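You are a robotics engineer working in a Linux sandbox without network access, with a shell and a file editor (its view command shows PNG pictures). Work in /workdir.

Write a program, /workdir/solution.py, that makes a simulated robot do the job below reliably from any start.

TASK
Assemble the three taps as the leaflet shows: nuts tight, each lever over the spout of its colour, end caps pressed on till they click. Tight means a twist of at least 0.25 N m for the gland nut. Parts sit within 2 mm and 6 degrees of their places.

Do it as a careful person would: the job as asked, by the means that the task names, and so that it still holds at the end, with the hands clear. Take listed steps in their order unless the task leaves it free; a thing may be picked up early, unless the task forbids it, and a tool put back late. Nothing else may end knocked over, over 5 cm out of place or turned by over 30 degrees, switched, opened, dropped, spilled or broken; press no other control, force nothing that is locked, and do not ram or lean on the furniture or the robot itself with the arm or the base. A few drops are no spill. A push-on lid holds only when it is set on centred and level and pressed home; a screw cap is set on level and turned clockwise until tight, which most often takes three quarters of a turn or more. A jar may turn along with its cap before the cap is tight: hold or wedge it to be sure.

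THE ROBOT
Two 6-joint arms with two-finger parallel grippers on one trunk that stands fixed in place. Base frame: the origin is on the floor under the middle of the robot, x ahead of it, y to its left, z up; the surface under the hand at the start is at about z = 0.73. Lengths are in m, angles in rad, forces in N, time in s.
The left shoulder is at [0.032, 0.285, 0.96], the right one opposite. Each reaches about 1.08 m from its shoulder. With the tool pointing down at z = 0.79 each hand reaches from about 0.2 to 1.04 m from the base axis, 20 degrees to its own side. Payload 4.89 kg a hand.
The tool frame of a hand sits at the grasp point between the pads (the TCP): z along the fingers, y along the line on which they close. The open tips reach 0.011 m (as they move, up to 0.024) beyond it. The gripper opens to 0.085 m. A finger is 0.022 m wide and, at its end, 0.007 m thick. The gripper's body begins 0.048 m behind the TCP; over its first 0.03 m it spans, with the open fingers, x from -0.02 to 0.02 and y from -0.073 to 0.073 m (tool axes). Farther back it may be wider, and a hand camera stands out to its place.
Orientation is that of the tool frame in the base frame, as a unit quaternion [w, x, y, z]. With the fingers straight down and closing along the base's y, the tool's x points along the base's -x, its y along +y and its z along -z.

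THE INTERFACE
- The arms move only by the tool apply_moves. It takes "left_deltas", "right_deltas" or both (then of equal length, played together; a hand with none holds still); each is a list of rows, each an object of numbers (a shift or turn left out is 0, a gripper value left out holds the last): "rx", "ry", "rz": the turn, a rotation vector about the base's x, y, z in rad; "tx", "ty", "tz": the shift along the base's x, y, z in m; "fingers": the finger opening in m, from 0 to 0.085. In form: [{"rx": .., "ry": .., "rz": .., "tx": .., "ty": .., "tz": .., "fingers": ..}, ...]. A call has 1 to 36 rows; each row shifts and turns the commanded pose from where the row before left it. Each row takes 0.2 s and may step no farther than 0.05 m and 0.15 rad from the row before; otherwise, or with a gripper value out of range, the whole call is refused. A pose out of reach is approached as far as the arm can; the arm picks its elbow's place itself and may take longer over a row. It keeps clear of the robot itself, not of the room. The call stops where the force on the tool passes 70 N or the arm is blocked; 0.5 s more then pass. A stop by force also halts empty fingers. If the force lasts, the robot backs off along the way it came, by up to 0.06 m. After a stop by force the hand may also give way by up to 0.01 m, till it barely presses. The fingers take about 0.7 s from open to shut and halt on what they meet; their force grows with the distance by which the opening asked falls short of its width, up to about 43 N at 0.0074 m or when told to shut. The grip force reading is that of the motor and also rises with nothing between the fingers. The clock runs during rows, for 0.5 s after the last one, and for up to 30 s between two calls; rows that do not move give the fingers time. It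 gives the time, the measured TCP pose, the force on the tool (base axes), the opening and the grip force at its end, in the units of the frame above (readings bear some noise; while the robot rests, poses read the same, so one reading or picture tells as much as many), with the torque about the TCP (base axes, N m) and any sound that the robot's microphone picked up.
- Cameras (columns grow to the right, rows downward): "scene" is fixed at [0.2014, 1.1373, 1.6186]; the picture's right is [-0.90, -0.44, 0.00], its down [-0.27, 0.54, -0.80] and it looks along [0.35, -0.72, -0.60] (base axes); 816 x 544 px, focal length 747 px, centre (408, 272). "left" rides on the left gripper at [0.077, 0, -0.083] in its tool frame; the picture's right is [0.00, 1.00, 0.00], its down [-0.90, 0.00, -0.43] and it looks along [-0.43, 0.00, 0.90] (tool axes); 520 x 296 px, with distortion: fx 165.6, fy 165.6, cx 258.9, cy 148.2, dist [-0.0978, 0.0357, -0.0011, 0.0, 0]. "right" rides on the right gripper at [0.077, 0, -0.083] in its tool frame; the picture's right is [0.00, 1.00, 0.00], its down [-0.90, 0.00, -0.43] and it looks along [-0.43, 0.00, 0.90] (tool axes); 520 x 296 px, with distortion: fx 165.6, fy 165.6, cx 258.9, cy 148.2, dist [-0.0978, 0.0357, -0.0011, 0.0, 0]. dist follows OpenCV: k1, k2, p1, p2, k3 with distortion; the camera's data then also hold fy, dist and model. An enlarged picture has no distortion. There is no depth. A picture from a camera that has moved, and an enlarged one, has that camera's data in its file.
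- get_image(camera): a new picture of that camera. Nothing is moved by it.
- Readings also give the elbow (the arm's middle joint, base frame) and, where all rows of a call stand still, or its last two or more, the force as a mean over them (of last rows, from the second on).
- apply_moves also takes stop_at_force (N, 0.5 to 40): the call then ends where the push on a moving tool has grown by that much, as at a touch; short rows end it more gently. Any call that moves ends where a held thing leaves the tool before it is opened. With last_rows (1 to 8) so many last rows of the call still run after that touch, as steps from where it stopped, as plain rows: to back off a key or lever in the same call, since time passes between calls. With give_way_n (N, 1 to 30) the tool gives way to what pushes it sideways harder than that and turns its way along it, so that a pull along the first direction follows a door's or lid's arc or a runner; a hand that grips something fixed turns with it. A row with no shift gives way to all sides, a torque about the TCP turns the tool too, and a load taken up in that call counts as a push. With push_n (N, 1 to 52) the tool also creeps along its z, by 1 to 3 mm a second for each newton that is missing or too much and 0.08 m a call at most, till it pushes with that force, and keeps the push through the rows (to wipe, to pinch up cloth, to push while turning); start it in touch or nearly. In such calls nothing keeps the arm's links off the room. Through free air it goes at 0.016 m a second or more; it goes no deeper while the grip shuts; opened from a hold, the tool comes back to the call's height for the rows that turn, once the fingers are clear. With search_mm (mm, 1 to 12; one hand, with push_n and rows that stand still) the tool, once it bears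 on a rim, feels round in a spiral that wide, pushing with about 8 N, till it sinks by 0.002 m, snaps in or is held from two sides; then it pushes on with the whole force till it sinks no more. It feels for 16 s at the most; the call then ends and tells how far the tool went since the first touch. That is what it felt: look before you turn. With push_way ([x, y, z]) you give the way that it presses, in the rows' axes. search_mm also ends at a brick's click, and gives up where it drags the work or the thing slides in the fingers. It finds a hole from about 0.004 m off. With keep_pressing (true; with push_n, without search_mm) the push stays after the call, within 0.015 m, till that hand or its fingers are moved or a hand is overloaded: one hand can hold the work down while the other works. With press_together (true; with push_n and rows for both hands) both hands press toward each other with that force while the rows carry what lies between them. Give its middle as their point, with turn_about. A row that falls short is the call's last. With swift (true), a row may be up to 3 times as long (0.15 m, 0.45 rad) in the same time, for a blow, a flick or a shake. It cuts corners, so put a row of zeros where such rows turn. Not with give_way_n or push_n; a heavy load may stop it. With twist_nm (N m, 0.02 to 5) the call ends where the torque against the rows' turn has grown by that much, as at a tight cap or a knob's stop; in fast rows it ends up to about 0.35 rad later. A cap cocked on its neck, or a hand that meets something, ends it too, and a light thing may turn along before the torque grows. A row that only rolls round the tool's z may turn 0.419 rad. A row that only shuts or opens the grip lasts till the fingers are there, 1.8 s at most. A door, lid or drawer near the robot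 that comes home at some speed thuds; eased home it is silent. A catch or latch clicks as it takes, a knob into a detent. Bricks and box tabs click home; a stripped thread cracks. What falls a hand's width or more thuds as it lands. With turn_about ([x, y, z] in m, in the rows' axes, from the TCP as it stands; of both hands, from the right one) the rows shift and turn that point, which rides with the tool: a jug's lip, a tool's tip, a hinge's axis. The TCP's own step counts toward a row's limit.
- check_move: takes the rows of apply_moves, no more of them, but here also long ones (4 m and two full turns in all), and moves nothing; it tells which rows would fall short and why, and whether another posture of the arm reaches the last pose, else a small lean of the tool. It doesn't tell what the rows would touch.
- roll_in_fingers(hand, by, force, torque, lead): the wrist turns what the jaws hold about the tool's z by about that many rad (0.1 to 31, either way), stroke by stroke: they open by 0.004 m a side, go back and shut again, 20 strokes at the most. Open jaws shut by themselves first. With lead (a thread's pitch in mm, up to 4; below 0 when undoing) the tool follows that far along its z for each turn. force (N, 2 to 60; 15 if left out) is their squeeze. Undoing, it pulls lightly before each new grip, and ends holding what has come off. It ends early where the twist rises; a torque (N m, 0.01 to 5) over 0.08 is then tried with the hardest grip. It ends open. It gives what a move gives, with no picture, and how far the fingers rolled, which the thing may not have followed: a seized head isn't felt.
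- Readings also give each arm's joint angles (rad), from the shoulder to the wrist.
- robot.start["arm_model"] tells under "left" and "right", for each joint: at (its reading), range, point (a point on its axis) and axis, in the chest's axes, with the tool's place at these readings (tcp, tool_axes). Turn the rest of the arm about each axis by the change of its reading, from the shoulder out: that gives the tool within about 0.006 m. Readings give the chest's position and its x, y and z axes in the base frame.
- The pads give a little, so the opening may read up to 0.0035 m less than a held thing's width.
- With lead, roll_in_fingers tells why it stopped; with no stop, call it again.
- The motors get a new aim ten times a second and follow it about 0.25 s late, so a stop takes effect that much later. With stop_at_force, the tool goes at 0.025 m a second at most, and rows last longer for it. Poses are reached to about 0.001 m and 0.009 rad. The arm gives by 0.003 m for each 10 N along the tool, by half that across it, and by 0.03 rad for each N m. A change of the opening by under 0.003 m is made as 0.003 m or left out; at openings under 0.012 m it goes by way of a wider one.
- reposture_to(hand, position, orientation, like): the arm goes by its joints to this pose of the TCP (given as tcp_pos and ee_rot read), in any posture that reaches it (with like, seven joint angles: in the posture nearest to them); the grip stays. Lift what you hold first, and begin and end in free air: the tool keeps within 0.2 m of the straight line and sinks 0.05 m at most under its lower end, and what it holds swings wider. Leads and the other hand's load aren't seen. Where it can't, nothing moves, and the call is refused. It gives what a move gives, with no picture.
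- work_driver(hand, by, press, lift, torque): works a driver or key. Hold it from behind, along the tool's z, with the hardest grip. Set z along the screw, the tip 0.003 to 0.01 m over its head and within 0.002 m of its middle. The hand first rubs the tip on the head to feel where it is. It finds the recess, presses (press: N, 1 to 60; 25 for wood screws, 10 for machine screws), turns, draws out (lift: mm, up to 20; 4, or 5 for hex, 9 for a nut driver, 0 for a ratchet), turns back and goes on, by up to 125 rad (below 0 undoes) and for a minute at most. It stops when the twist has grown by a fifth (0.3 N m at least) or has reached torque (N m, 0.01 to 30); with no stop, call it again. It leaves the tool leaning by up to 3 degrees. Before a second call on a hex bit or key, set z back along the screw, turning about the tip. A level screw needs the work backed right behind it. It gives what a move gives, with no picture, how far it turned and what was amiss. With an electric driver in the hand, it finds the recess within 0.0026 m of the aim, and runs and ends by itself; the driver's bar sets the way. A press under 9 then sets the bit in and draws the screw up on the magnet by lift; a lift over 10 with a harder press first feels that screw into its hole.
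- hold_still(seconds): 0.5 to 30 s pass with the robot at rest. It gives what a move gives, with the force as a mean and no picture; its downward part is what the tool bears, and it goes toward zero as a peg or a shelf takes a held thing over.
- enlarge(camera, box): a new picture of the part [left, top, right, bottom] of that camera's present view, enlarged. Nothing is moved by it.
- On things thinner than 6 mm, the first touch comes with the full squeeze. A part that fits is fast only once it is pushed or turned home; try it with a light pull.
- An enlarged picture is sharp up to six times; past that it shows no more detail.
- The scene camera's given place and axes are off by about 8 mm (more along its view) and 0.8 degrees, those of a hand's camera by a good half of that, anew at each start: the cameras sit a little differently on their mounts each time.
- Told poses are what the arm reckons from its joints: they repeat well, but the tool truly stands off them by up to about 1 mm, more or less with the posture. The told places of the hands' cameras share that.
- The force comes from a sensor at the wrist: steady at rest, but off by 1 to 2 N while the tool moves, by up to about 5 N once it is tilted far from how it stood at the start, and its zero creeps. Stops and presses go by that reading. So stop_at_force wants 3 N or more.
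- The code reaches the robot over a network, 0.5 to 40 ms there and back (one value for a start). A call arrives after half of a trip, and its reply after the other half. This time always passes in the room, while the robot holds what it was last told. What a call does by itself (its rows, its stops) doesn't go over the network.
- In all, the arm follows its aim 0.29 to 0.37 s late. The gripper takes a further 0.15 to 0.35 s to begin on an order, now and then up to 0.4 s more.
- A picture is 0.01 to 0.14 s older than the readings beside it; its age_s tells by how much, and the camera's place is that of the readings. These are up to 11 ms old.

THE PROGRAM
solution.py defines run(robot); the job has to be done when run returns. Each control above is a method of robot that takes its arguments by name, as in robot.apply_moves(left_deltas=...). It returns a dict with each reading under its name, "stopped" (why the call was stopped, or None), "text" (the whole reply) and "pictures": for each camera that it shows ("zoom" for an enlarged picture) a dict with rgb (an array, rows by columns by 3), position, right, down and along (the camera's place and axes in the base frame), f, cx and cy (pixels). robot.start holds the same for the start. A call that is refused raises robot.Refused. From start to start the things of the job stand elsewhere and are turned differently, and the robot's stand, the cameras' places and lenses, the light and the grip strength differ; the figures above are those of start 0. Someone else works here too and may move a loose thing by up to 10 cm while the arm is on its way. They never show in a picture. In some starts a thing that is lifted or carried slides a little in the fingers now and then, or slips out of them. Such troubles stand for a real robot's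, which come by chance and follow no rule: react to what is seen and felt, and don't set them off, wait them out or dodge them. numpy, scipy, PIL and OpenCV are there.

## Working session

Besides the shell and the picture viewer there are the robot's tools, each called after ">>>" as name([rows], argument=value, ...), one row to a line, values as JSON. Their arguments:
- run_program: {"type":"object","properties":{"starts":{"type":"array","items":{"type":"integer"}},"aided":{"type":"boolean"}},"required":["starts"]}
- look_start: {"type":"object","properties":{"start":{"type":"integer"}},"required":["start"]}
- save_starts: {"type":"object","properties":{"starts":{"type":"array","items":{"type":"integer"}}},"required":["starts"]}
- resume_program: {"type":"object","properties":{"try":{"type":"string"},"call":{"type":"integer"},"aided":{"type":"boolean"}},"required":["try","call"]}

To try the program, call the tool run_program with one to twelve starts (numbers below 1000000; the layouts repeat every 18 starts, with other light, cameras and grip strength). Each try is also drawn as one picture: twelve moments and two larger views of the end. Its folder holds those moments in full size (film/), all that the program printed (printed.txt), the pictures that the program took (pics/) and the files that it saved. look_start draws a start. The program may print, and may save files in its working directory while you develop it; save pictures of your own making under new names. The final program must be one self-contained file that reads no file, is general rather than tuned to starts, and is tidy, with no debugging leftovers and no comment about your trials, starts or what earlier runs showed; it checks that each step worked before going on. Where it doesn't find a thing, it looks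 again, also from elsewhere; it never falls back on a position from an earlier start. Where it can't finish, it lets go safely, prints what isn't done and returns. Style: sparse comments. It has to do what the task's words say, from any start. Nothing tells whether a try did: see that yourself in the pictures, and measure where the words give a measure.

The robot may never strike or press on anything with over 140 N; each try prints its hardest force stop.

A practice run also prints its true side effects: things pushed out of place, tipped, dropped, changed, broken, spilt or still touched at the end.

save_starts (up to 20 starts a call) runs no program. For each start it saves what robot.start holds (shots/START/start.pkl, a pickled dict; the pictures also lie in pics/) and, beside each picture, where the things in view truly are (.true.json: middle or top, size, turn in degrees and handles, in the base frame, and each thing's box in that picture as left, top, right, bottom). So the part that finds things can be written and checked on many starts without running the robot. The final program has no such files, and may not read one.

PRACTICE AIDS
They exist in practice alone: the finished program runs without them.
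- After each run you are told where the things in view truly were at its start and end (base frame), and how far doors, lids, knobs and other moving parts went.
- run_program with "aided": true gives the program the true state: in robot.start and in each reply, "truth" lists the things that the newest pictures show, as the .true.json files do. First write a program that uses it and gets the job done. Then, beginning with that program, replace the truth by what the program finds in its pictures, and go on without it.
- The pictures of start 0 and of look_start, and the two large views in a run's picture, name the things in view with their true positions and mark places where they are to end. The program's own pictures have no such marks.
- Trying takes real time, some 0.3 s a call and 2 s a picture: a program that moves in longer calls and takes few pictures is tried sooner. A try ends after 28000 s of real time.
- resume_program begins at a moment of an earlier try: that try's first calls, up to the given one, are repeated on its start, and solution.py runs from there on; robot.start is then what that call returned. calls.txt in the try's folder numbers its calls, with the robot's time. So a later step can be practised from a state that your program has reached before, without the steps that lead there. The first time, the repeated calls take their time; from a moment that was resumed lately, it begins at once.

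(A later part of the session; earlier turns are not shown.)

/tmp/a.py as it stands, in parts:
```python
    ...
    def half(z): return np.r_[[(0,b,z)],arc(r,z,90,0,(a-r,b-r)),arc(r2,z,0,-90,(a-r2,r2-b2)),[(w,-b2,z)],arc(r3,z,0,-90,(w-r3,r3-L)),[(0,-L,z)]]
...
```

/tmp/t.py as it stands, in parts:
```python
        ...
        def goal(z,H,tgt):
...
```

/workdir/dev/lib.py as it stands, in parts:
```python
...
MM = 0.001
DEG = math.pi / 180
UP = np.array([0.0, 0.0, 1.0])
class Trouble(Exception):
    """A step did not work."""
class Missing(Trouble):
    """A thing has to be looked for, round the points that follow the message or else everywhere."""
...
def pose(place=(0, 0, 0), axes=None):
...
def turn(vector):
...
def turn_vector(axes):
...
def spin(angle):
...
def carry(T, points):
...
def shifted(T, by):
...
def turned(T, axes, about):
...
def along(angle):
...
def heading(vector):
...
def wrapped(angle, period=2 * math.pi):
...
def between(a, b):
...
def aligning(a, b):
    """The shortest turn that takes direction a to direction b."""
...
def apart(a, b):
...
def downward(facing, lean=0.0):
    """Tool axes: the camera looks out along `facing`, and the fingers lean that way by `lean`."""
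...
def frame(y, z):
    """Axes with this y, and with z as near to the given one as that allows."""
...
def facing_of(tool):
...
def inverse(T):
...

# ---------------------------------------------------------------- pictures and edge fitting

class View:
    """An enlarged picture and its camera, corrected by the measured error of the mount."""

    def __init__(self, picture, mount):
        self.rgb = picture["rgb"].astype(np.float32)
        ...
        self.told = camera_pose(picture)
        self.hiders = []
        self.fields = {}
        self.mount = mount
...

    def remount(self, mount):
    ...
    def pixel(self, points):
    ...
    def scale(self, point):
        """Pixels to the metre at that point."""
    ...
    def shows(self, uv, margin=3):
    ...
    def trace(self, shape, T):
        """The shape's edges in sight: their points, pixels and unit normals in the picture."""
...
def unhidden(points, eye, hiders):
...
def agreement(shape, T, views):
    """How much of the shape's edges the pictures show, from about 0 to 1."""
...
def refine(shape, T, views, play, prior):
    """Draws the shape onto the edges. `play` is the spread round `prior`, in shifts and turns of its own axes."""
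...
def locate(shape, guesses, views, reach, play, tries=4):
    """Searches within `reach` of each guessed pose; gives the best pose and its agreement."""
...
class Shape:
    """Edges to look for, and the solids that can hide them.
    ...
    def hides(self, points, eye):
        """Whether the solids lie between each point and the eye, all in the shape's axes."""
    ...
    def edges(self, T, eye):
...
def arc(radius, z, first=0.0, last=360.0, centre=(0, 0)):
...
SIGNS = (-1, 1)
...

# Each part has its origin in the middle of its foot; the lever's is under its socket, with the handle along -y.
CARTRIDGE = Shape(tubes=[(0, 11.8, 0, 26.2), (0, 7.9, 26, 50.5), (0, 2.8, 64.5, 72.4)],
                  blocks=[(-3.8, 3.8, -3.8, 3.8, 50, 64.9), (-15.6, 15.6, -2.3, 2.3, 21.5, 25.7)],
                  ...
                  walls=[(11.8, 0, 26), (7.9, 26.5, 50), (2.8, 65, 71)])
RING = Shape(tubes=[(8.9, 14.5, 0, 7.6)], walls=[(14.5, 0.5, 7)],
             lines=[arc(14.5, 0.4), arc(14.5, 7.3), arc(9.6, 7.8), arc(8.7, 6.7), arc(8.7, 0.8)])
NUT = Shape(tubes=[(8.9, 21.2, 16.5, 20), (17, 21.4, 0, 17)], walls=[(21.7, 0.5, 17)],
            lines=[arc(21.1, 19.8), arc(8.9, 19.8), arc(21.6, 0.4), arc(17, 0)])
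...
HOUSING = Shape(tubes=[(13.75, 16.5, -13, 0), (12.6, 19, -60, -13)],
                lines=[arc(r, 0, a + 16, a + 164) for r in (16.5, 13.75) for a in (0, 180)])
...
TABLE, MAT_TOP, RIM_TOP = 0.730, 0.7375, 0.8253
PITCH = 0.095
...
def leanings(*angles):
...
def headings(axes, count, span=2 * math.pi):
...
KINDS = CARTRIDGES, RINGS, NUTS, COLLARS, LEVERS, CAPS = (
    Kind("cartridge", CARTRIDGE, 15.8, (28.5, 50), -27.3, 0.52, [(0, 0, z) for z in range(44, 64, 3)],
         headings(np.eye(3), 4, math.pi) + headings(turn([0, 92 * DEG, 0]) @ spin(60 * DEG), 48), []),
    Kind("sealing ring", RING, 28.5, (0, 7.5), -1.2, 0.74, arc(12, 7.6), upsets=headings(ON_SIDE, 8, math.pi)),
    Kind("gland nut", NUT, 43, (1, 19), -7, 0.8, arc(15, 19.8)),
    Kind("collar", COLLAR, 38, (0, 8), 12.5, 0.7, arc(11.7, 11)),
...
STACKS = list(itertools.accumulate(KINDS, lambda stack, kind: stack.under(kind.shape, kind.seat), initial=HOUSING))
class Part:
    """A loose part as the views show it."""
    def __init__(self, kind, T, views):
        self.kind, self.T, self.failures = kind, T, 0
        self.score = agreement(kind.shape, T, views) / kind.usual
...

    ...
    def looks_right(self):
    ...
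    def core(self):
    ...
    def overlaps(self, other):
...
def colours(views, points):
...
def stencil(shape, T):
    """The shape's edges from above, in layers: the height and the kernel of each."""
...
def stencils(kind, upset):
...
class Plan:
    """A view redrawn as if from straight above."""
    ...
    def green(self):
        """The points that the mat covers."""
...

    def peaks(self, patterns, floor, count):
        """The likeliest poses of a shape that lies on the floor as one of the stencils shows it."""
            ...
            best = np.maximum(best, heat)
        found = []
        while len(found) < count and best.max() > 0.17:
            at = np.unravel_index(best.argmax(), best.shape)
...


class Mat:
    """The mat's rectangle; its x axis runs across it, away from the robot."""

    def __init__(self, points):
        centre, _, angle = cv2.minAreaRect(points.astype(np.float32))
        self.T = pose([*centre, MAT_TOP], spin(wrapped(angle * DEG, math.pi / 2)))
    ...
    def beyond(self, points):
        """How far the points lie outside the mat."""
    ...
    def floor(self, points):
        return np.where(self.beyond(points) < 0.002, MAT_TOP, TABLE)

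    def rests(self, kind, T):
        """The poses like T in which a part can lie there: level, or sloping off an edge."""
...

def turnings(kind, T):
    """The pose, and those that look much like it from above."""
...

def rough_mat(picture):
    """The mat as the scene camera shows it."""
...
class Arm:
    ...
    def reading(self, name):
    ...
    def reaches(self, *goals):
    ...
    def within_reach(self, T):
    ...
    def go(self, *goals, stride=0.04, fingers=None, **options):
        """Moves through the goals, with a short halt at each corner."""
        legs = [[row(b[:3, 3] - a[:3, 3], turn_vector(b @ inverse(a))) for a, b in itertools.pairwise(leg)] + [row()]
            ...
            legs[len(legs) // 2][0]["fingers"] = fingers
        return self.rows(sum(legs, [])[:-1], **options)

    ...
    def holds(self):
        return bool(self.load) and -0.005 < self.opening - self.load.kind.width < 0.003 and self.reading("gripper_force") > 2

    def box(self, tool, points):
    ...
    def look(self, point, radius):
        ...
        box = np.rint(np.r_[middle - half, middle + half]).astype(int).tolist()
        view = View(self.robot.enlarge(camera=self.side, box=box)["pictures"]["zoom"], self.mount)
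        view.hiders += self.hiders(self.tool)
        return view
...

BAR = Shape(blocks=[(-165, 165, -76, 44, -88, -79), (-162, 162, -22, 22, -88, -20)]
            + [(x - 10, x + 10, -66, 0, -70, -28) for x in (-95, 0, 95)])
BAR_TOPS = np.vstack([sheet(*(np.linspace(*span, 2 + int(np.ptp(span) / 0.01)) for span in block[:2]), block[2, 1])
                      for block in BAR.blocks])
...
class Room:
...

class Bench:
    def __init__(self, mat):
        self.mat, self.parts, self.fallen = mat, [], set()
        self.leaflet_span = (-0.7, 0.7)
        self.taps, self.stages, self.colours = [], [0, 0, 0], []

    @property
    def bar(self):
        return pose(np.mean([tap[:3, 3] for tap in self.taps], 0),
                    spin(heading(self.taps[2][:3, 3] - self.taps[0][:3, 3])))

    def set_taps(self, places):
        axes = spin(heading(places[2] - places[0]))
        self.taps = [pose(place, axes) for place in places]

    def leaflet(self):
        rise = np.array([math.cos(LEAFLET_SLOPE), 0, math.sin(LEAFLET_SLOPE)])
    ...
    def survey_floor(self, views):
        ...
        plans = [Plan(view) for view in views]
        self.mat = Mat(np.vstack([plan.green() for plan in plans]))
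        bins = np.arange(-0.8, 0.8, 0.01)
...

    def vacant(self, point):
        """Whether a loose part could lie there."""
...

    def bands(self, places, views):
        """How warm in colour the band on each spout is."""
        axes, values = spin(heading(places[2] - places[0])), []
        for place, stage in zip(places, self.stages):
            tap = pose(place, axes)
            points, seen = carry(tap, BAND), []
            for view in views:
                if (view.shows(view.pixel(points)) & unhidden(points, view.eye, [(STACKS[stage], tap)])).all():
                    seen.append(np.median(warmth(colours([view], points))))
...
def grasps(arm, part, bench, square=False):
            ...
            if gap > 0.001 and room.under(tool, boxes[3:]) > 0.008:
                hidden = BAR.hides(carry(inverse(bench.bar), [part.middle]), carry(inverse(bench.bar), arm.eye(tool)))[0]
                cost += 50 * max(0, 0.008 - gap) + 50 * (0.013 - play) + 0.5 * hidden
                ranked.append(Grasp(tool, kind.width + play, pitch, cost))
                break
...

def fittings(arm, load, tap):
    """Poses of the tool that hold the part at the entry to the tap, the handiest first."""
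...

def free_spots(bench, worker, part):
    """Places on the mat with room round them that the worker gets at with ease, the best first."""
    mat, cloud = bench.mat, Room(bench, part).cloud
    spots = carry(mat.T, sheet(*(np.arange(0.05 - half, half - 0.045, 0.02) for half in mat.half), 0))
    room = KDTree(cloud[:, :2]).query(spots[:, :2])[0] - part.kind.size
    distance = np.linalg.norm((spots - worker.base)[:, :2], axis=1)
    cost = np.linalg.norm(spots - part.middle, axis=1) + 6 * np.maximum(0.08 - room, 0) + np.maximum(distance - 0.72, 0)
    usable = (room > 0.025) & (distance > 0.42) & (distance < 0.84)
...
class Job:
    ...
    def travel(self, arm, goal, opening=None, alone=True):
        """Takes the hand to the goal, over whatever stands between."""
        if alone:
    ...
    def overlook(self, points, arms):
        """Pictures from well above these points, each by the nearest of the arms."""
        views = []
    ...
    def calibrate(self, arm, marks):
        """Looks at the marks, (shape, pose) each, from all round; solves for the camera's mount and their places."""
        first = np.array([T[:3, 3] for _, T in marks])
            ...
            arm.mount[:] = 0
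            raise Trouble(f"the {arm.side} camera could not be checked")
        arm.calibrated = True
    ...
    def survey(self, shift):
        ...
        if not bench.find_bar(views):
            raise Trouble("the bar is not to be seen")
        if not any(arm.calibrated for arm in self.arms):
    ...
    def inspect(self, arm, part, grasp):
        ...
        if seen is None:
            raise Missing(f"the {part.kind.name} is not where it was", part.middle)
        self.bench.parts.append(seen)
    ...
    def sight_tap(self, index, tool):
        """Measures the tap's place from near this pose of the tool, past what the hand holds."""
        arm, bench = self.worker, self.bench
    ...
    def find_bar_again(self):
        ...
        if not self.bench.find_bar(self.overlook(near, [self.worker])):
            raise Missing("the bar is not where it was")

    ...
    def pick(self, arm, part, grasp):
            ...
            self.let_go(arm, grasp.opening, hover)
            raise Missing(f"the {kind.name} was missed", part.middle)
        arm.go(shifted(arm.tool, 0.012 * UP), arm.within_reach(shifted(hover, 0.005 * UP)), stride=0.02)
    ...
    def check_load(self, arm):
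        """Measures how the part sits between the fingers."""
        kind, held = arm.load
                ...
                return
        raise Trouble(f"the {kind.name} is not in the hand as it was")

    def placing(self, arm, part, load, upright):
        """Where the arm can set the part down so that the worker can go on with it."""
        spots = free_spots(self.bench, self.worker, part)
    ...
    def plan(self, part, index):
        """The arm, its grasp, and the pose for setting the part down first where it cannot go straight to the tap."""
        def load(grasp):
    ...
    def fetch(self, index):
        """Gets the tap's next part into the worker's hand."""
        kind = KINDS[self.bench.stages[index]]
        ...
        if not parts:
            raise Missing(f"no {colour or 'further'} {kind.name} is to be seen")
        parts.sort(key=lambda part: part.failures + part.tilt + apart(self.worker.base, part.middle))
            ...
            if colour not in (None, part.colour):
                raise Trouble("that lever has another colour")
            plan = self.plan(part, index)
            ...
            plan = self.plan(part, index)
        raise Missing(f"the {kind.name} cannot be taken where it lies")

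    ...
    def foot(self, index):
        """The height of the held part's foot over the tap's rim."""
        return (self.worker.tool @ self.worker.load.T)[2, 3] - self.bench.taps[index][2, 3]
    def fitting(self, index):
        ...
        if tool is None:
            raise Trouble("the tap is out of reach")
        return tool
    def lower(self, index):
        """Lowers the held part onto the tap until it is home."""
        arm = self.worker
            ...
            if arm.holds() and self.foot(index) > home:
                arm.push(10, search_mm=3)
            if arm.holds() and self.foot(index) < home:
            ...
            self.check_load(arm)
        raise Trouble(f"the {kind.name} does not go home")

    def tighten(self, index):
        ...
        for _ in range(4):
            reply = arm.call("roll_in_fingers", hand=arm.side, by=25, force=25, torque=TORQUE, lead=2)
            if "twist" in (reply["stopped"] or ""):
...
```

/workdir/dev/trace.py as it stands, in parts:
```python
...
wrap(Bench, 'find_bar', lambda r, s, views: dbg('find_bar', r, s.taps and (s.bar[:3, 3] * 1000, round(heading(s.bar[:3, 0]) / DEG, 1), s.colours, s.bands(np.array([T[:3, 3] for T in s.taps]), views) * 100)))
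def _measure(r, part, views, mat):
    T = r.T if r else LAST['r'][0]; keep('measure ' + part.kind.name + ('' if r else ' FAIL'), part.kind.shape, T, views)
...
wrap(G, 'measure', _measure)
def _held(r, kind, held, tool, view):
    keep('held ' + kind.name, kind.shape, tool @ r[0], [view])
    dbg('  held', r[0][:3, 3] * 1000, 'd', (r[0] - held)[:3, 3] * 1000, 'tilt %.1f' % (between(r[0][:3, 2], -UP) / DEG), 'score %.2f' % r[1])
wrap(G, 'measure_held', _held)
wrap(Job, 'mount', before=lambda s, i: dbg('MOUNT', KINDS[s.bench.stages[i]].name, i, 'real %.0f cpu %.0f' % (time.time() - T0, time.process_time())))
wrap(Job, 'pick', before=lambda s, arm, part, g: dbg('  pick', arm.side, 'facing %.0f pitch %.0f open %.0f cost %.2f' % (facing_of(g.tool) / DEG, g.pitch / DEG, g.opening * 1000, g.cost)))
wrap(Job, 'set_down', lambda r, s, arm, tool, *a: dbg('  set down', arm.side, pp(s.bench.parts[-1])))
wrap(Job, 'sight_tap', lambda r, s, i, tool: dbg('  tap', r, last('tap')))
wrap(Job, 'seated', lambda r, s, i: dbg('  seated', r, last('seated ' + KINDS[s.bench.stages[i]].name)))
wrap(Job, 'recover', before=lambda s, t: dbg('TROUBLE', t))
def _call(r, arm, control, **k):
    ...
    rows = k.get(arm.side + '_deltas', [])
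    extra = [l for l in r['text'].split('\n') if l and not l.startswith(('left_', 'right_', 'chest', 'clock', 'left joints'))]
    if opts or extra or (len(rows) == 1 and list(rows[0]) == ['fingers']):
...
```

```bash
cd /workdir && python3 - <<'E'
import json,glob,numpy as np
f=sorted(glob.glob('shots/6/pics/*scene*.true.json'))[0]
d=json.load(open(f)); print(json.dumps(d)[:1500])
E
ls shots/6 shots/6/pics; ls dev
```

```text
{"time_s": 0.0, "things": [{"name": "tap bar", "centre": [0.849, 0.084, 0.782], "size": [0.33, 0.12, 0.088], "yaw": -3.0, "tilt": 0, "foot_top_z": [0.738, 0.826], "box": [361, 191, 523, 276]}, {"name": "tap cartridge", "centre": [0.823, 0.355, 0.774], "size": [0.032, 0.024, 0.072], "yaw": -17.0, "tilt": 0, "foot_top_z": [0.738, 0.81], "box": [385, 293, 400, 329]}, {"name": "sealing ring", "centre": [0.978, 0.402, 0.742], "size": [0.028, 0.028, 0.008], "yaw": -148.0, "tilt": 0, "foot_top_z": [0.738, 0.746], "box": [295, 306, 312, 321]}, {"name": "chrome collar", "centre": [0.937, -0.021, 0.743], "size": [0.037, 0.037, 0.011], "yaw": -91.0, "tilt": 0, "foot_top_z": [0.738, 0.749], "box": [415, 197, 432, 209]}, {"name": "white lever", "centre": [0.796, -0.116, 0.745], "size": [0.027, 0.066, 0.014], "yaw": -125.0, "tilt": 0, "foot_top_z": [0.738, 0.751], "box": [483, 187, 506, 206]}, {"name": "tap cartridge", "centre": [1.007, 0.578, 0.774], "size": [0.032, 0.024, 0.072], "yaw": 88.0, "tilt": 0, "foot_top_z": [0.738, 0.81], "box": [211, 348, 232, 385]}, {"name": "sealing ring", "centre": [0.861, 0.632, 0.742], "size": [0.028, 0.028, 0.008], "yaw": -145.0, "tilt": 0, "foot_top_z": [0.738, 0.746], "box": [268, 431, 290, 451]}, {"name": "chrome collar", "centre": [0.873, -0.088, 0.743], "size": [0.037, 0.037, 0.011], "yaw": -100.0, "tilt": 0, "foot_top_z":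 [0.738, 0.749], "box": [451, 190, 468, 201]}, {"name": "orange lever", "centre": [0.918, -0.229, 0.745], "size": [0.027, 0.066, 
shots/6:
pics
start.pkl

shots/6/pics:
000_left.json
000_left.png
000_left.true.json
000_right.json
000_right.png
000_right.true.json
000_scene.json
000_scene.png
000_scene.true.json
base.py
build.sh
lib.py
meas.py
mont.py
old_calibrate.py
show.py
trace.py
util.py
```

```bash
cd /workdir && python3 - <<'E'
import json,glob,numpy as np,math
for s in range(18):
    d=json.load(open(f'shots/{s}/pics/000_scene.true.json'))
    b=[t for t in d['things'] if t['name']=='tap bar'][0]
    c=np.array(b['centre'][:2]); y=math.radians(b['yaw']); ex=np.array([math.cos(y),math.sin(y)]); ey=np.array([-ex[1],ex[0]])
    mid=c+0.016*ey
    taps=[mid+k*0.095*ex for k in(-1,0,1)]
    dl=[np.linalg.norm(t-[0.06,0.42]) for t in taps]; dr=[np.linalg.norm(t-[0.06,-0.42]) for t in taps]
    print(s,b['centre'],b['yaw'],'L',np.round(dl,3),'R',np.round(dr,3))
E
```

```text
0 [0.739, 0.136, 0.782] -70.0 L [0.688 0.748 0.814] R [0.928 0.893 0.866]
1 [0.808, 0.14, 0.782] -91.0 L [0.788 0.814 0.85 ] R [1.007 0.947 0.893]
2 [0.64, 0.301, 0.782] 92.0 L [0.607 0.577 0.561] R [0.844 0.915 0.99 ]
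3 [0.725, 0.19, 0.782] -90.0 L [0.694 0.719 0.755] R [0.98  0.914 0.854]
4 [0.725, 0.245, 0.782] -89.0 L [0.684 0.703 0.734] R [1.02  0.952 0.89 ]
5 [0.825, 0.14, 0.782] -90.0 L [0.803 0.83  0.866] R [1.019 0.961 0.909]
6 [0.849, 0.084, 0.782] -3.0 L [0.763 0.852 0.943] R [0.871 0.946 1.024]
7 [0.819, 0.177, 0.782] -92.0 L [0.792 0.812 0.843] R [1.041 0.978 0.92 ]
8 [0.777, 0.189, 0.782] -91.0 L [0.747 0.769 0.801] R [1.017 0.953 0.894]
9 [0.658, 0.361, 0.782] 82.0 L [0.589 0.585 0.597] R [0.894 0.976 1.06 ]
10 [0.77, 0.221, 0.782] -91.0 L [0.735 0.753 0.782] R [1.035 0.968 0.907]
11 [0.82, 0.289, 0.782] 4.0 L [0.675 0.768 0.861] R [0.978 1.05  1.124]
12 [0.72, 0.165, 0.782] -90.0 L [0.695 0.722 0.761] R [0.959 0.894 0.835]
13 [0.759, 0.239, 0.782] -96.0 L [0.73  0.738 0.758] R [1.044 0.971 0.902]
14 [0.779, 0.196, 0.782] -89.0 L [0.745 0.768 0.803] R [1.022 0.959 0.902]
15 [0.672, 0.238, 0.782] 165.0 L [0.734 0.639 0.544] R [0.933 0.885 0.843]
16 [0.823, 0.192, 0.782] -91.0 L [0.792 0.812 0.842] R [1.053 0.99  0.933]
17 [0.799, 0.192, 0.782] -95.0 L [0.775 0.789 0.814] R [1.039 0.971 0.908]
```

```bash
cd /workdir && cp -r src /tmp/src_v1 && python3 - <<'E'
import re
def sub(f, a, b, n=1):
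    s=open(f).read(); assert s.count(a)>=1, (f,a); assert n!=1 or s.count(a)==1, (f,a,s.count(a)); open(f,'w').write(s.replace(a,b))
f='src/30_shapes.py'
sub(f,'''RING = Shape(tubes=[(8.9, 14.5, 0, 7.6)], walls=[(14.5, 0.5, 7)],
             lines=[arc(14.5, 0.4), arc(14.5, 7.3), arc(9.6, 7.8), arc(8.7, 6.7), arc(8.7, 0.8)])
''','''RING = Shape(tubes=[(8.9, 14.5, 0, 7.6)], walls=[(14.5, 0.5, 7)], lines=RING_EDGES)
''')
sub(f,'''
# Each part has its origin''','''RING_EDGES = [arc(14.5, 0.4), arc(14.5, 7.3), arc(9.6, 7.8), arc(8.7, 6.7), arc(8.7, 0.8)]

# Each part has its origin''')
s=open(f).read().rstrip('\n')+'''
# The bar's origin is that of its middle housing; its blocks are the plate, the body and the spouts.
BAR = Shape(blocks=[(-165, 165, -76, 44, -88, -79), (-162, 162, -22, 22, -88, -20)]
            + [(x - 10, x + 10, -66, 0, -70, -28) for x in (-95, 0, 95)])


def oval_ring(width):
    """The ring, squeezed to this width along y."""
    return Shape(tubes=[(8.9, 13, 0, 7.6)], lines=[edge * [1, width / 0.029, 1] for edge in RING_EDGES])
'''
open(f,'w').write(s)

f='src/35_parts.py'
sub(f,'(0, 7.5), -1.2, 0.74','(0, 7.5), 0, 0.74')
sub(f,'self.kind, self.T, self.failures = kind, T, 0','self.kind, self.T = kind, T')
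sub(f,'''    def peaks(self, patterns, floor, count):''','''    def peaks(self, patterns, floor, count, allowed=True):''')
sub(f,'''        found = []
        while len(found)''','''        found, best = [], best * allowed
        while len(found)''')
sub(f,'''    """The mat's rectangle; its x axis runs across it, away from the robot."""

    def __init__(self, points):
        centre''','''    """The mat's rectangle, whose x axis runs across it away from the robot, and the bar on it."""

    def __init__(self, points):
        self.bar = None
        self.fit(points)

    def fit(self, points):
        centre''')
sub(f,'''        return np.where(self.beyond(points) < 0.002, MAT_TOP, TABLE)
''','''        level = np.where(self.beyond(points) < 0.002, MAT_TOP, TABLE)
        if self.bar is not None:
            local = (points[..., :2] - self.bar[:2, 3]) @ self.bar[:2, :2]
            for block in BAR.blocks[:2]:
                inside = ((local > block[:2, 0]) & (local < block[:2, 1])).all(-1)
                level = np.where(inside, RIM_TOP + block[2, 1], level)
        return level
''')
s=open(f).read()
a=s.index('def turnings(kind, T):'); b=s.index('def rough_mat(')
s=s[:a]+'''def turnings(kind, T, fallen):
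    """The pose, and those that look much like it from above."""
    middle = carry(T, kind.middle)
    if kind is CARTRIDGES:
        return [T @ pose(axes=axes) for axes in headings(np.eye(3), 12, math.pi)]
    if fallen and kind is not RINGS or abs(T[2, 2]) < 0.5:
        return [T, turned(T, turn(math.pi * T[:3, 1]), middle)]
    return [T]


def spot(view, bench):
    """The parts still needed that the view may show; those that fell may also lie on the bar."""
    plan, parts = Plan(view), []
    for kind in filter(bench.needed, KINDS):
        fallen = kind in bench.fallen
        for floor in [MAT_TOP - 0.002] + [RIM_TOP + block[2, 1] for block in BAR.blocks[:2]] * fallen:
            allowed = bench.vacant(plan.grid, floor, kind.height, view.eye)
            for peak in plan.peaks(stencils(kind, fallen), floor, 8, allowed) if allowed.any() else []:
                if Part(kind, peak, [view]).looks_right():
                    guesses = [rest for T in turnings(kind, peak, fallen) for rest in bench.mat.rests(kind, T)]
                    play = [0.01, 0.01, 0.002, 0.02, 0.02, 0.1] if peak[2, 2] > 0.5 else [0.004] * 3 + [0.05] * 3
                    parts.append(Part(kind, locate(kind.shape, guesses, [view], 5 * MM, play, 2)[0], [view]))
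    return [part for part in parts if part.score > 0.6 and part.looks_right()]


def measure(part, views, bench):
    """The part as these close views show it, or None if they do not."""
    kind = part.kind
    guesses = [rest for T in turnings(kind, part.T, kind in bench.fallen) for rest in bench.mat.rests(kind, T)]
    if kind is not CARTRIDGES:
        guesses += [turned(guesses[0], axes, part.middle) for axes in leanings(15)[1:]]
    T, _ = locate(kind.shape, guesses + [part.T], views, 0.014, [0.02, 0.02, 0.003, 0.15, 0.15, 0.2], 6)
    if abs(T[2, 2]) > math.cos(4 * DEG):
        level = turned(T, aligning(T[:3, 2], UP * np.sign(T[2, 2])), carry(T, kind.middle))
        T = refine(kind.shape, level, views, [0.02, 0.02, 0.003, 1e-4, 1e-4, 0.2], level)
    seen = Part(kind, T, views)
    agreed = min(agreement(kind.shape, T, [view]) for view in views) > 0.45 * kind.usual
    return seen if agreed and seen.score > 0.65 and seen.looks_right() else None


def centred(kind, T):
    """A part's pose in the tool's axes, once the pads have drawn it square between them."""
    waist = carry(T, kind.waist.mean() * UP)
    T = turned(T, aligning(T[:3, 2], T[:3, 2] * [1, 0, 1]), waist)
    if kind is LEVERS:
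        T = turned(T, aligning(T[:3, 0], T[:3, 0] * [0, 1, 0]), waist)
    elif not kind.keyed:
        T = pose(T[:3, 3], frame(np.array([0.0, 1.0, 0.0]), T[:3, 2]))
    return shifted(T, [0, -waist[1], 0])


def measure_held(kind, held, opening, view):
    """The held part's pose in the tool's axes and its agreement; it may have slid or swung since."""
    shape, tool = oval_ring(opening) if kind is RINGS else kind.shape, view.tool
    play = [0.01, 0.01, 0.0008, 0.02, 0.02, 0.05]
    T, score = locate(shape, [tool @ held], [view], 0.008, play)
    waist = carry(held, kind.waist.mean() * UP)
    others = [tool @ shifted(turned(held, turn([0, swing * DEG, 0]), waist), slip * MM * UP)
              for swing in (0, 5, -5, 10, -10, 17, -17, 26, -26) for slip in (0, 2.5, -2.5, 5, 8)]
    other, other_score = locate(shape, others[1:], [view], 0.012, play, 6)
    if other_score > score + 0.04:
        T, score = other, other_score
    return inverse(tool) @ T, score


'''+s[b:]
open(f,'w').write(s)

f='src/20_vision.py'
sub(f,'''    def __init__(self, picture, mount):''','''    def __init__(self, picture, mount, camera=np.eye(4)):''')
sub(f,'''        self.hiders = []
''','''        self.tool = self.told @ inverse(camera)
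        self.hiders = []
''')

f='src/40_arm.py'
sub(f,'''        view = View(self.robot.enlarge(camera=self.side, box=box)["pictures"]["zoom"], self.mount)
        view.hiders += self.hiders(self.tool)''','''        view = View(self.robot.enlarge(camera=self.side, box=box)["pictures"]["zoom"], self.mount, self.camera)
        view.hiders += self.hiders(view.tool)''')
sub(f,'''        """Moves through the goals, with a short halt at each corner."""''','''        """Moves through the goals, with a short halt at each."""''')
sub(f,'''        return self.rows(sum(legs, [])[:-1], **options)''','''        return self.rows(sum(legs, []) + [row()] * (stride > 0.01), **options)''')
sub(f,'''        return bool(self.load) and -0.005 < self.opening - self.load.kind.width < 0.003 and self.reading("gripper_force") > 2
''','''        return bool(self.load) and self.grips() and -0.005 < self.opening - self.load.kind.width < 0.003

    def grips(self):
        return self.opening > 0.003 and self.reading("gripper_force") > 2
''')

f='src/50_bench.py'
sub(f,'''BAR = Shape(blocks=[(-165, 165, -76, 44, -88, -79), (-162, 162, -22, 22, -88, -20)]
            + [(x - 10, x + 10, -66, 0, -70, -28) for x in (-95, 0, 95)])
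''','')
s=open(f).read()
a=s.index('class Bench:'); b=s.index('    def leaflet(self):')
s=s[:a]+'''class Bench:
    def __init__(self, mat):
        self.mat, self.parts, self.fallen, self.doubted = mat, [], set(), []
        self.leaflet_span = (-0.7, 0.7)
        self.taps, self.stages, self.colours = [], [0, 0, 0], []

    @property
    def bar(self):
        return self.mat.bar

    def set_taps(self, places):
        axes = spin(heading(places[2] - places[0]))
        self.taps = [pose(place, axes) for place in places]
        self.mat.bar = pose(np.mean(places, 0), axes)

'''+s[b:]
s=s.replace('self.mat = Mat(np.vstack([plan.green() for plan in plans]))','self.mat.fit(np.vstack([plan.green() for plan in plans]))')
a=s.index('    def vacant(self'); b=s.index('    def bands(self')
s=s[:a]+'''    def vacant(self, grid, floor, height, eye):
        """Where on the grid a loose part could lie on this floor, with its top in sight."""
        x, y = np.moveaxis(self.mat.local(grid), -1, 0)
        behind = (x > self.mat.half[0] + LEAFLET_GAP + 0.01) & (y > self.leaflet_span[0]) & (y < self.leaflet_span[1])
        free = ~behind & (np.abs(self.mat.floor(grid) - floor) < 0.007)
        for tap in self.taps:
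            free &= np.linalg.norm(grid - tap[:2, 3], axis=2) > 0.025
        tops = np.c_[grid[free], np.full(free.sum(), floor + height)]
        free[free] = unhidden(tops, eye, [(BAR, self.bar)])
        return free

    def note_parts(self, views):
        """Replaces the parts in the views' field by those that the views show now."""
        def covered(part):
            return any(view.shows(view.pixel(part.core()), 45).all() and unhidden(part.core(), view.eye, view.hiders).all()
                       for view in views)

        found = [part for view in views for part in spot(view, self)]
        for part in found:
            part.score -= 0.15 * sum(other.kind is part.kind and other.overlaps(part) for other in self.doubted)
        candidates = [part for part in found if part.score > 0.55] + [part for part in self.parts if not covered(part)]
        self.parts = []
        for part in sorted(candidates, key=lambda part: -part.score):
            if not any(part.overlaps(other) for other in self.parts):
                self.parts.append(part)

    def needed(self, kind):
        return sum(stage <= KINDS.index(kind) for stage in self.stages)

    def loose(self, kind, colour=None):
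        """The parts of this kind, as many as are still needed, that were seen best."""
        parts = [part for part in self.parts if part.kind is kind and colour in (None, part.colour)]
        return sorted(parts, key=lambda part: -part.score)[:1 if colour else self.needed(kind)]

    def find_bar(self, views):
        """Looks for three taps in a row; the coloured bands tell on which side the spouts are."""
        sightings = {stage: [] for stage in self.stages}
        for stage, seen in sightings.items():
            stack = STACKS[stage]
            patterns = [stencil(stack, pose(axes=axes)) for axes in headings(np.eye(3), 24 if stage > 4 else 8)]
            for view in views:
                for peak in Plan(view).peaks(patterns, RIM_TOP, 4):
                    T, score = locate(stack, [peak], [view], 4 * MM, [0.01, 0.01, 0.001, 0.001, 0.001, 0.1])
                    if score > 0.3:
                        seen.append((T[:3, 3], score))
        rows = []
        for (a, a_score), (c, c_score) in itertools.product(*(sightings[stage] for stage in self.stages[::2])):
            if abs(apart(a, c) - 2 * PITCH) < 0.015 and (not self.taps or (c - a) @ self.bar[:3, 0] > 0):
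                rows += [(a_score + b_score + c_score, np.array([a, b, c]))
                         for b, b_score in sightings[self.stages[1]] if apart(b, (a + c) / 2) < 0.012]
        if not rows:
            return False
        best, places = max(rows, key=lambda row: row[0])
        if not self.colours:
            rows = [(self.bands(places, views), score, places) for score, places in rows if score > best - 0.3]
            bands, _, places = max(rows, key=lambda row: np.ptp(row[0]) + row[1])
            if np.diff(np.sort(bands)).min() < 0.08:
                return False
            self.colours = [("blue", "white", "orange")[rank] for rank in bands.argsort().argsort()]
        self.set_taps(places)
        return True

'''+s[b:]
s=s.replace('''        for place, stage in zip(places, self.stages):
            tap = pose''','''        for place in places:
            tap = pose''').replace('[(STACKS[stage], tap)])).all():','[(HOUSING, tap)])).all():')
s=s.replace('''def fittings(arm, load, tap):''','''def home(kind):
    """The height over the rim under which the part's foot has arrived, but for screwing or pressing."""
    return kind.seat + {NUTS: 0.008, CAPS: 0.004}.get(kind, 0.0028)


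def fittings(arm, load, tap):''')
open(f,'w').write(s)
E
cat > src/60_job.py <<'E'


# ---------------------------------------------------------------- the job

TORQUE = 0.4
RING_SQUEEZE = 0.025
ATTEMPTS = 10
CALIBRATION_POSES = (  # facing, lean, ahead, aside, height
    (0, 0, 0.05, 0, 0.10), (0, -0.4, 0, 0, 0.12), (0, 0.5, -0.04, 0, 0.12), (1.3, 0, 0.02, 0, 0.09),
    (2.6, 0, 0.04, 0, 0.09), (0.6, 0, 0, 0.09, 0.12), (0, 0, 0.03, 0, 0.22), (-0.6, 0, 0, -0.09, 0.12),
    (-1.3, 0, 0.02, 0, 0.09), (-2.6, 0, 0.04, 0, 0.09))


class Job:
    """The worker is the arm nearer to the bar; the helper passes it what lies beyond its reach."""

    def __init__(self, robot):
        readings = dict(robot.start)
        self.troubles = (Trouble, robot.Refused, ValueError)
        self.arms = [Arm(robot, readings, side) for side in ("left", "right")]
        self.worker, self.helper = self.arms
        self.parked = set()
        self.bench = Bench(rough_mat(robot.start["pictures"]["scene"]))
        self.bar_shift = np.zeros(3)

    # ------------------------------------------------------------ getting about

    def park(self, arm):
        if arm not in self.parked:
            place = [arm.base[0] + 0.36, arm.base[1] * 1.43, TABLE + 0.32]
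            self.travel(arm, pose(place, downward(0)), alone=False)
            self.parked.add(arm)

    def travel(self, arm, goal, opening=None, alone=True):
        """Takes the hand to the goal, over whatever stands between."""
        if alone:
            self.park(self.arms[arm is self.arms[0]])
        self.parked.discard(arm)
        room, start = Room(self.bench), arm.tool
        boxes = arm.bulk(max(arm.opening, opening or 0))
        best = None
        for rise in (None, 0, 0.02, 0.04, 0.07, 0.1, 0.14, 0.18):
            route = [goal]
            if rise is not None:
                level = max(start[2, 3], goal[2, 3]) + rise
                route = [arm.within_reach(shifted(T, (level - T[2, 3]) * UP)) for T in (start, goal)] + route
            elif apart(start[:3, 3], goal[:3, 3]) > 0.12 and min(start[2, 3], goal[2, 3]) < RIM_TOP + 0.06:
                continue
            margin = min(room.clearance(T, boxes) for T in arm.course(route, 0.015)[len(route) // 2])
            if best is None or margin > best[0] + MM:
                best = margin, route
            if margin > 0.018:
                break
        stride = 0.025 if arm.load else 0.04
        stopped = arm.go(*best[1], stride=stride, fingers=opening)
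        if not stopped and np.linalg.norm(arm.tool[:3, 3] - goal[:3, 3]) > 0.003:
            stopped = arm.go(goal, stride=stride)
        if stopped:
            raise Trouble(f"the {arm.side} arm was stopped: {stopped}")

    def free(self, arm, tool, gap=0.012):
        return Room(self.bench).clearance(tool, arm.bulk(arm.opening)) > gap and arm.reaches(tool)

    def look(self, arm, point, radius):
        view = arm.look(point, radius)
        if self.bench.taps:
            view.hiders.append((BAR, self.bench.bar))
        return view

    # ------------------------------------------------------------ looking round

    def overlook(self, points, arms, twist=0.0):
        """Pictures from well above these points, each by the nearest of the arms."""
        views = []
        for arm in arms[::-1]:
            for point in points:
                if arm is not min(arms, key=lambda other: apart(other.base, point)):
                    continue
                facing = 0.4 * arm.outward(point) + twist
                ideal = pose([*point[:2] + 0.04 * along(facing)[:2], TABLE + 0.25], downward(facing))
                nearer = (shifted(ideal, -back * along(arm.outward(point))) for back in np.arange(0, 0.3, 0.02))
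                tool = next((T for T in nearer if self.free(arm, T, 0.05)), None)
                if tool is not None:
                    self.travel(arm, tool, None if arm.load else 0.085)
                    views.append(self.look(arm, point, 0.125))
        return views

    def tiles(self, margin):
        mat = self.bench.mat
        across, lengthwise = mat.half + [-0.02, 0.02] + margin
        columns = np.linspace(-lengthwise, lengthwise, 2 + int(2 * lengthwise / 0.25))
        rows = np.linspace(-across, across + 0.02, 2 + int(2 * across / 0.2))
        return carry(mat.T, [(x, y, 0) for k, y in enumerate(columns) for x in rows[::(-1) ** k]])

    def calibrate(self, arm, marks):
        """Looks at the marks, (shape, pose) each, from all round; solves for the camera's mount and their places."""
        first = np.array([T[:3, 3] for _, T in marks])
        places, middle, sights, before = first, first.mean(0), [], arm.mount.copy()

        def misfit(x):
            errors = [x[:6] / np.repeat([4 * MM, 0.5 * DEG], 3), (x[6:] - first.ravel()) / (15 * MM)]
            for view, index, uv in sights:
                view.remount(x[:6])
                place = x[6 + 3 * index:9 + 3 * index]
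                error = (view.pixel(place) - uv) / view.scale(place) / (0.25 * MM)
                errors.append(error / (1 + error @ error / 16) ** 0.25)
            return np.concatenate(errors)

        for facing, lean, ahead, aside, height in CALIBRATION_POSES:
            facing += arm.outward(middle)
            place = middle + spin(facing) @ [ahead, aside, height]
            place[2] = max(place[2], TABLE + 0.13)
            tool = arm.within_reach(pose(place, downward(facing, lean)))
            if not self.free(arm, tool, 0.025):
                continue
            self.travel(arm, tool)
            for index, (shape, T) in enumerate(marks):
                if arm.sees(arm.tool, places[index], 0.02):
                    view = arm.look(places[index], 0.036)
                    T, score = locate(shape, [pose(places[index], T[:3, :3])], [view], 0.015, [0.02] * 3 + [0.01] * 3)
                    if score > 0.35:
                        sights.append((view, index, view.pixel(T[:3, 3])))
            x = least_squares(misfit, np.r_[arm.mount, places.ravel()], x_scale=MM).x
            arm.mount[:], places = x[:6], x[6:].reshape(-1, 3)
        errors = np.abs(misfit(np.r_[arm.mount, places.ravel()])[6 + places.size:])
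        if len(sights) < 4 * len(marks) or np.percentile(errors, 90) > 2.5:
            arm.mount[:] = before
            raise Missing(f"the {arm.side} camera could not be checked")
        arm.calibrated = True
        return places

    def survey(self, attempt):
        """Finds the bar, the mat, the leaflet and the parts; later attempts look wider and from other sides."""
        bench = self.bench
        views = self.overlook(self.tiles(min(0.02 * attempt, 0.12)), self.arms, (0, 0.7, -0.7)[attempt % 3])
        if not self.worker.calibrated:
            if not bench.find_bar(views):
                raise Missing("the bar is not to be seen")
            self.worker, self.helper = sorted(self.arms, key=lambda arm: max(apart(arm.base, T[:3, 3]) for T in bench.taps))
            bench.set_taps(self.calibrate(self.worker, [(HOUSING, tap) for tap in bench.taps]))
        if not self.helper.calibrated:
            bench.survey_floor(views)
            bench.note_parts([view for view in views if view.mount is self.helper.mount])
            marks = [part for part in bench.parts if not part.kind.keyed and part.score > 0.8 and part.tilt < 3 * DEG]
            for part in sorted(marks, key=lambda part: abs(apart(self.helper.base, part.middle) - 0.6))[:3]:
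                with contextlib.suppress(Missing):
                    self.calibrate(self.helper, [(part.kind.shape, part.T)])
                    break
        for view in views:
            view.remount(view.mount)
        bench.survey_floor(views)
        bench.note_parts(views)

    def search(self, point, attempt):
        """Looks again for parts round this point."""
        arms = [self.worker] if apart(self.worker.base, point) < 0.9 else self.arms
        spots = [np.r_[point[:2] + [x, y], MAT_TOP] for x, y in ((-0.07, -0.05), (0.07, -0.05), (0.07, 0.05), (-0.07, 0.05))]
        self.bench.note_parts(self.overlook(spots, arms, (0, 0.7, -0.7)[attempt % 3]))

    def two_views(self, arm, point, radius, last, opening=None):
        """Close pictures of the point from one side, and then from the pose `last`."""
        asides = (shifted(last, spin(facing_of(last)) @ [ahead, aside, up]) for up in (0.01, 0.04, 0.08)
                  for ahead, aside in ((0.06, 0), (0.03, 0.06), (0.03, -0.06), (0, 0.07), (0, -0.07)))
        asides = (T for T in asides if arm.sees(T, point, 0.01) and not self.bench.hides(point, arm.eye(T)))
        views = []
        for tool in [*itertools.islice((T for T in asides if self.free(arm, T, 0.02)), 1), last]:
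            self.travel(arm, tool, opening)
            views.append(self.look(arm, point, radius))
        return views

    def inspect(self, arm, part, grasp):
        """Measures the part, ending over it."""
        views = self.two_views(arm, part.middle, part.kind.size + 0.018, above(grasp, part), grasp.opening)
        seen = measure(part, views, self.bench)
        self.bench.parts.remove(part)
        if seen is None:
            self.bench.doubted.append(part)
            raise Missing(f"the {part.kind.name} is not where it was", part.middle)
        self.bench.parts.append(seen)
        return seen

    def sight_tap(self, index, tool):
        """Measures the tap's place from near this pose of the tool, past what the hand holds."""
        arm, bench = self.worker, self.bench
        stack, tap = STACKS[bench.stages[index]], bench.taps[index]
        top = tap[:3, 3] + 0.015 * UP * (bench.stages[index] > 0)

        def in_sight(T):
            points, _ = stack.edges(tap, arm.eye(T))
            return arm.sees(T, top, 0.015) * np.mean(unhidden(points, arm.eye(T), arm.hiders(T)))

        poses = [arm.within_reach(shifted(tool, spin(facing_of(tool)) @ [ahead, aside, up])) for up in (0.04, 0.07)
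                 for ahead, aside in ((0, 0), (0.035, 0), (0.065, 0), (0.02, 0.05), (0.02, -0.05))]
        self.travel(arm, max((T for T in poses if self.free(arm, T)), key=lambda T: min(in_sight(T), 0.85), default=poses[0]))
        T, score = locate(stack, [tap], [self.look(arm, top, 0.04)], 0.012, [0.02, 0.02, 0.0003, 0.001, 0.001, 0.03])
        if score < 0.33:
            return False
        moved = (T - tap)[:3, 3] * [1, 1, 0]
        bench.taps[index] = shifted(tap, moved)
        return np.linalg.norm(moved) < 0.004

    def find_bar_again(self):
        bench = self.bench
        for spread in (0.08, 0.15):
            near = carry(bench.bar, [(x * spread, y * spread, 0) for x, y in ((-1, -1), (1, -1), (1, 1), (-1, 1))])
            if bench.find_bar(self.overlook(near * [1, 1, 0] + MAT_TOP * UP, [self.worker])):
                return
        raise Trouble("the bar is not where it was")

    def on_tap(self, index, views):
        """The tap's next part, if the views show it there."""
        tap, stage = self.bench.taps[index], self.bench.stages[index]
        kind = KINDS[stage]
        for view in views:
            view.hiders.append((STACKS[stage], tap))
        play = [0.001, 0.001, 0.004, 0.03, 0.03, 0.1]
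        guesses = [tap @ pose(height * UP) for height in np.arange(kind.seat, entry(kind), 0.004)]
        parts = [Part(kind, locate(kind.shape, some, views, 0.005, play)[0], views) for some in (guesses[:1], guesses[1:])]
        part = parts[parts[1].score > parts[0].score + 0.05]
        return part if part.score > 0.6 and apart(part.T[:3, 3], tap[:3, 3]) < 0.005 else None

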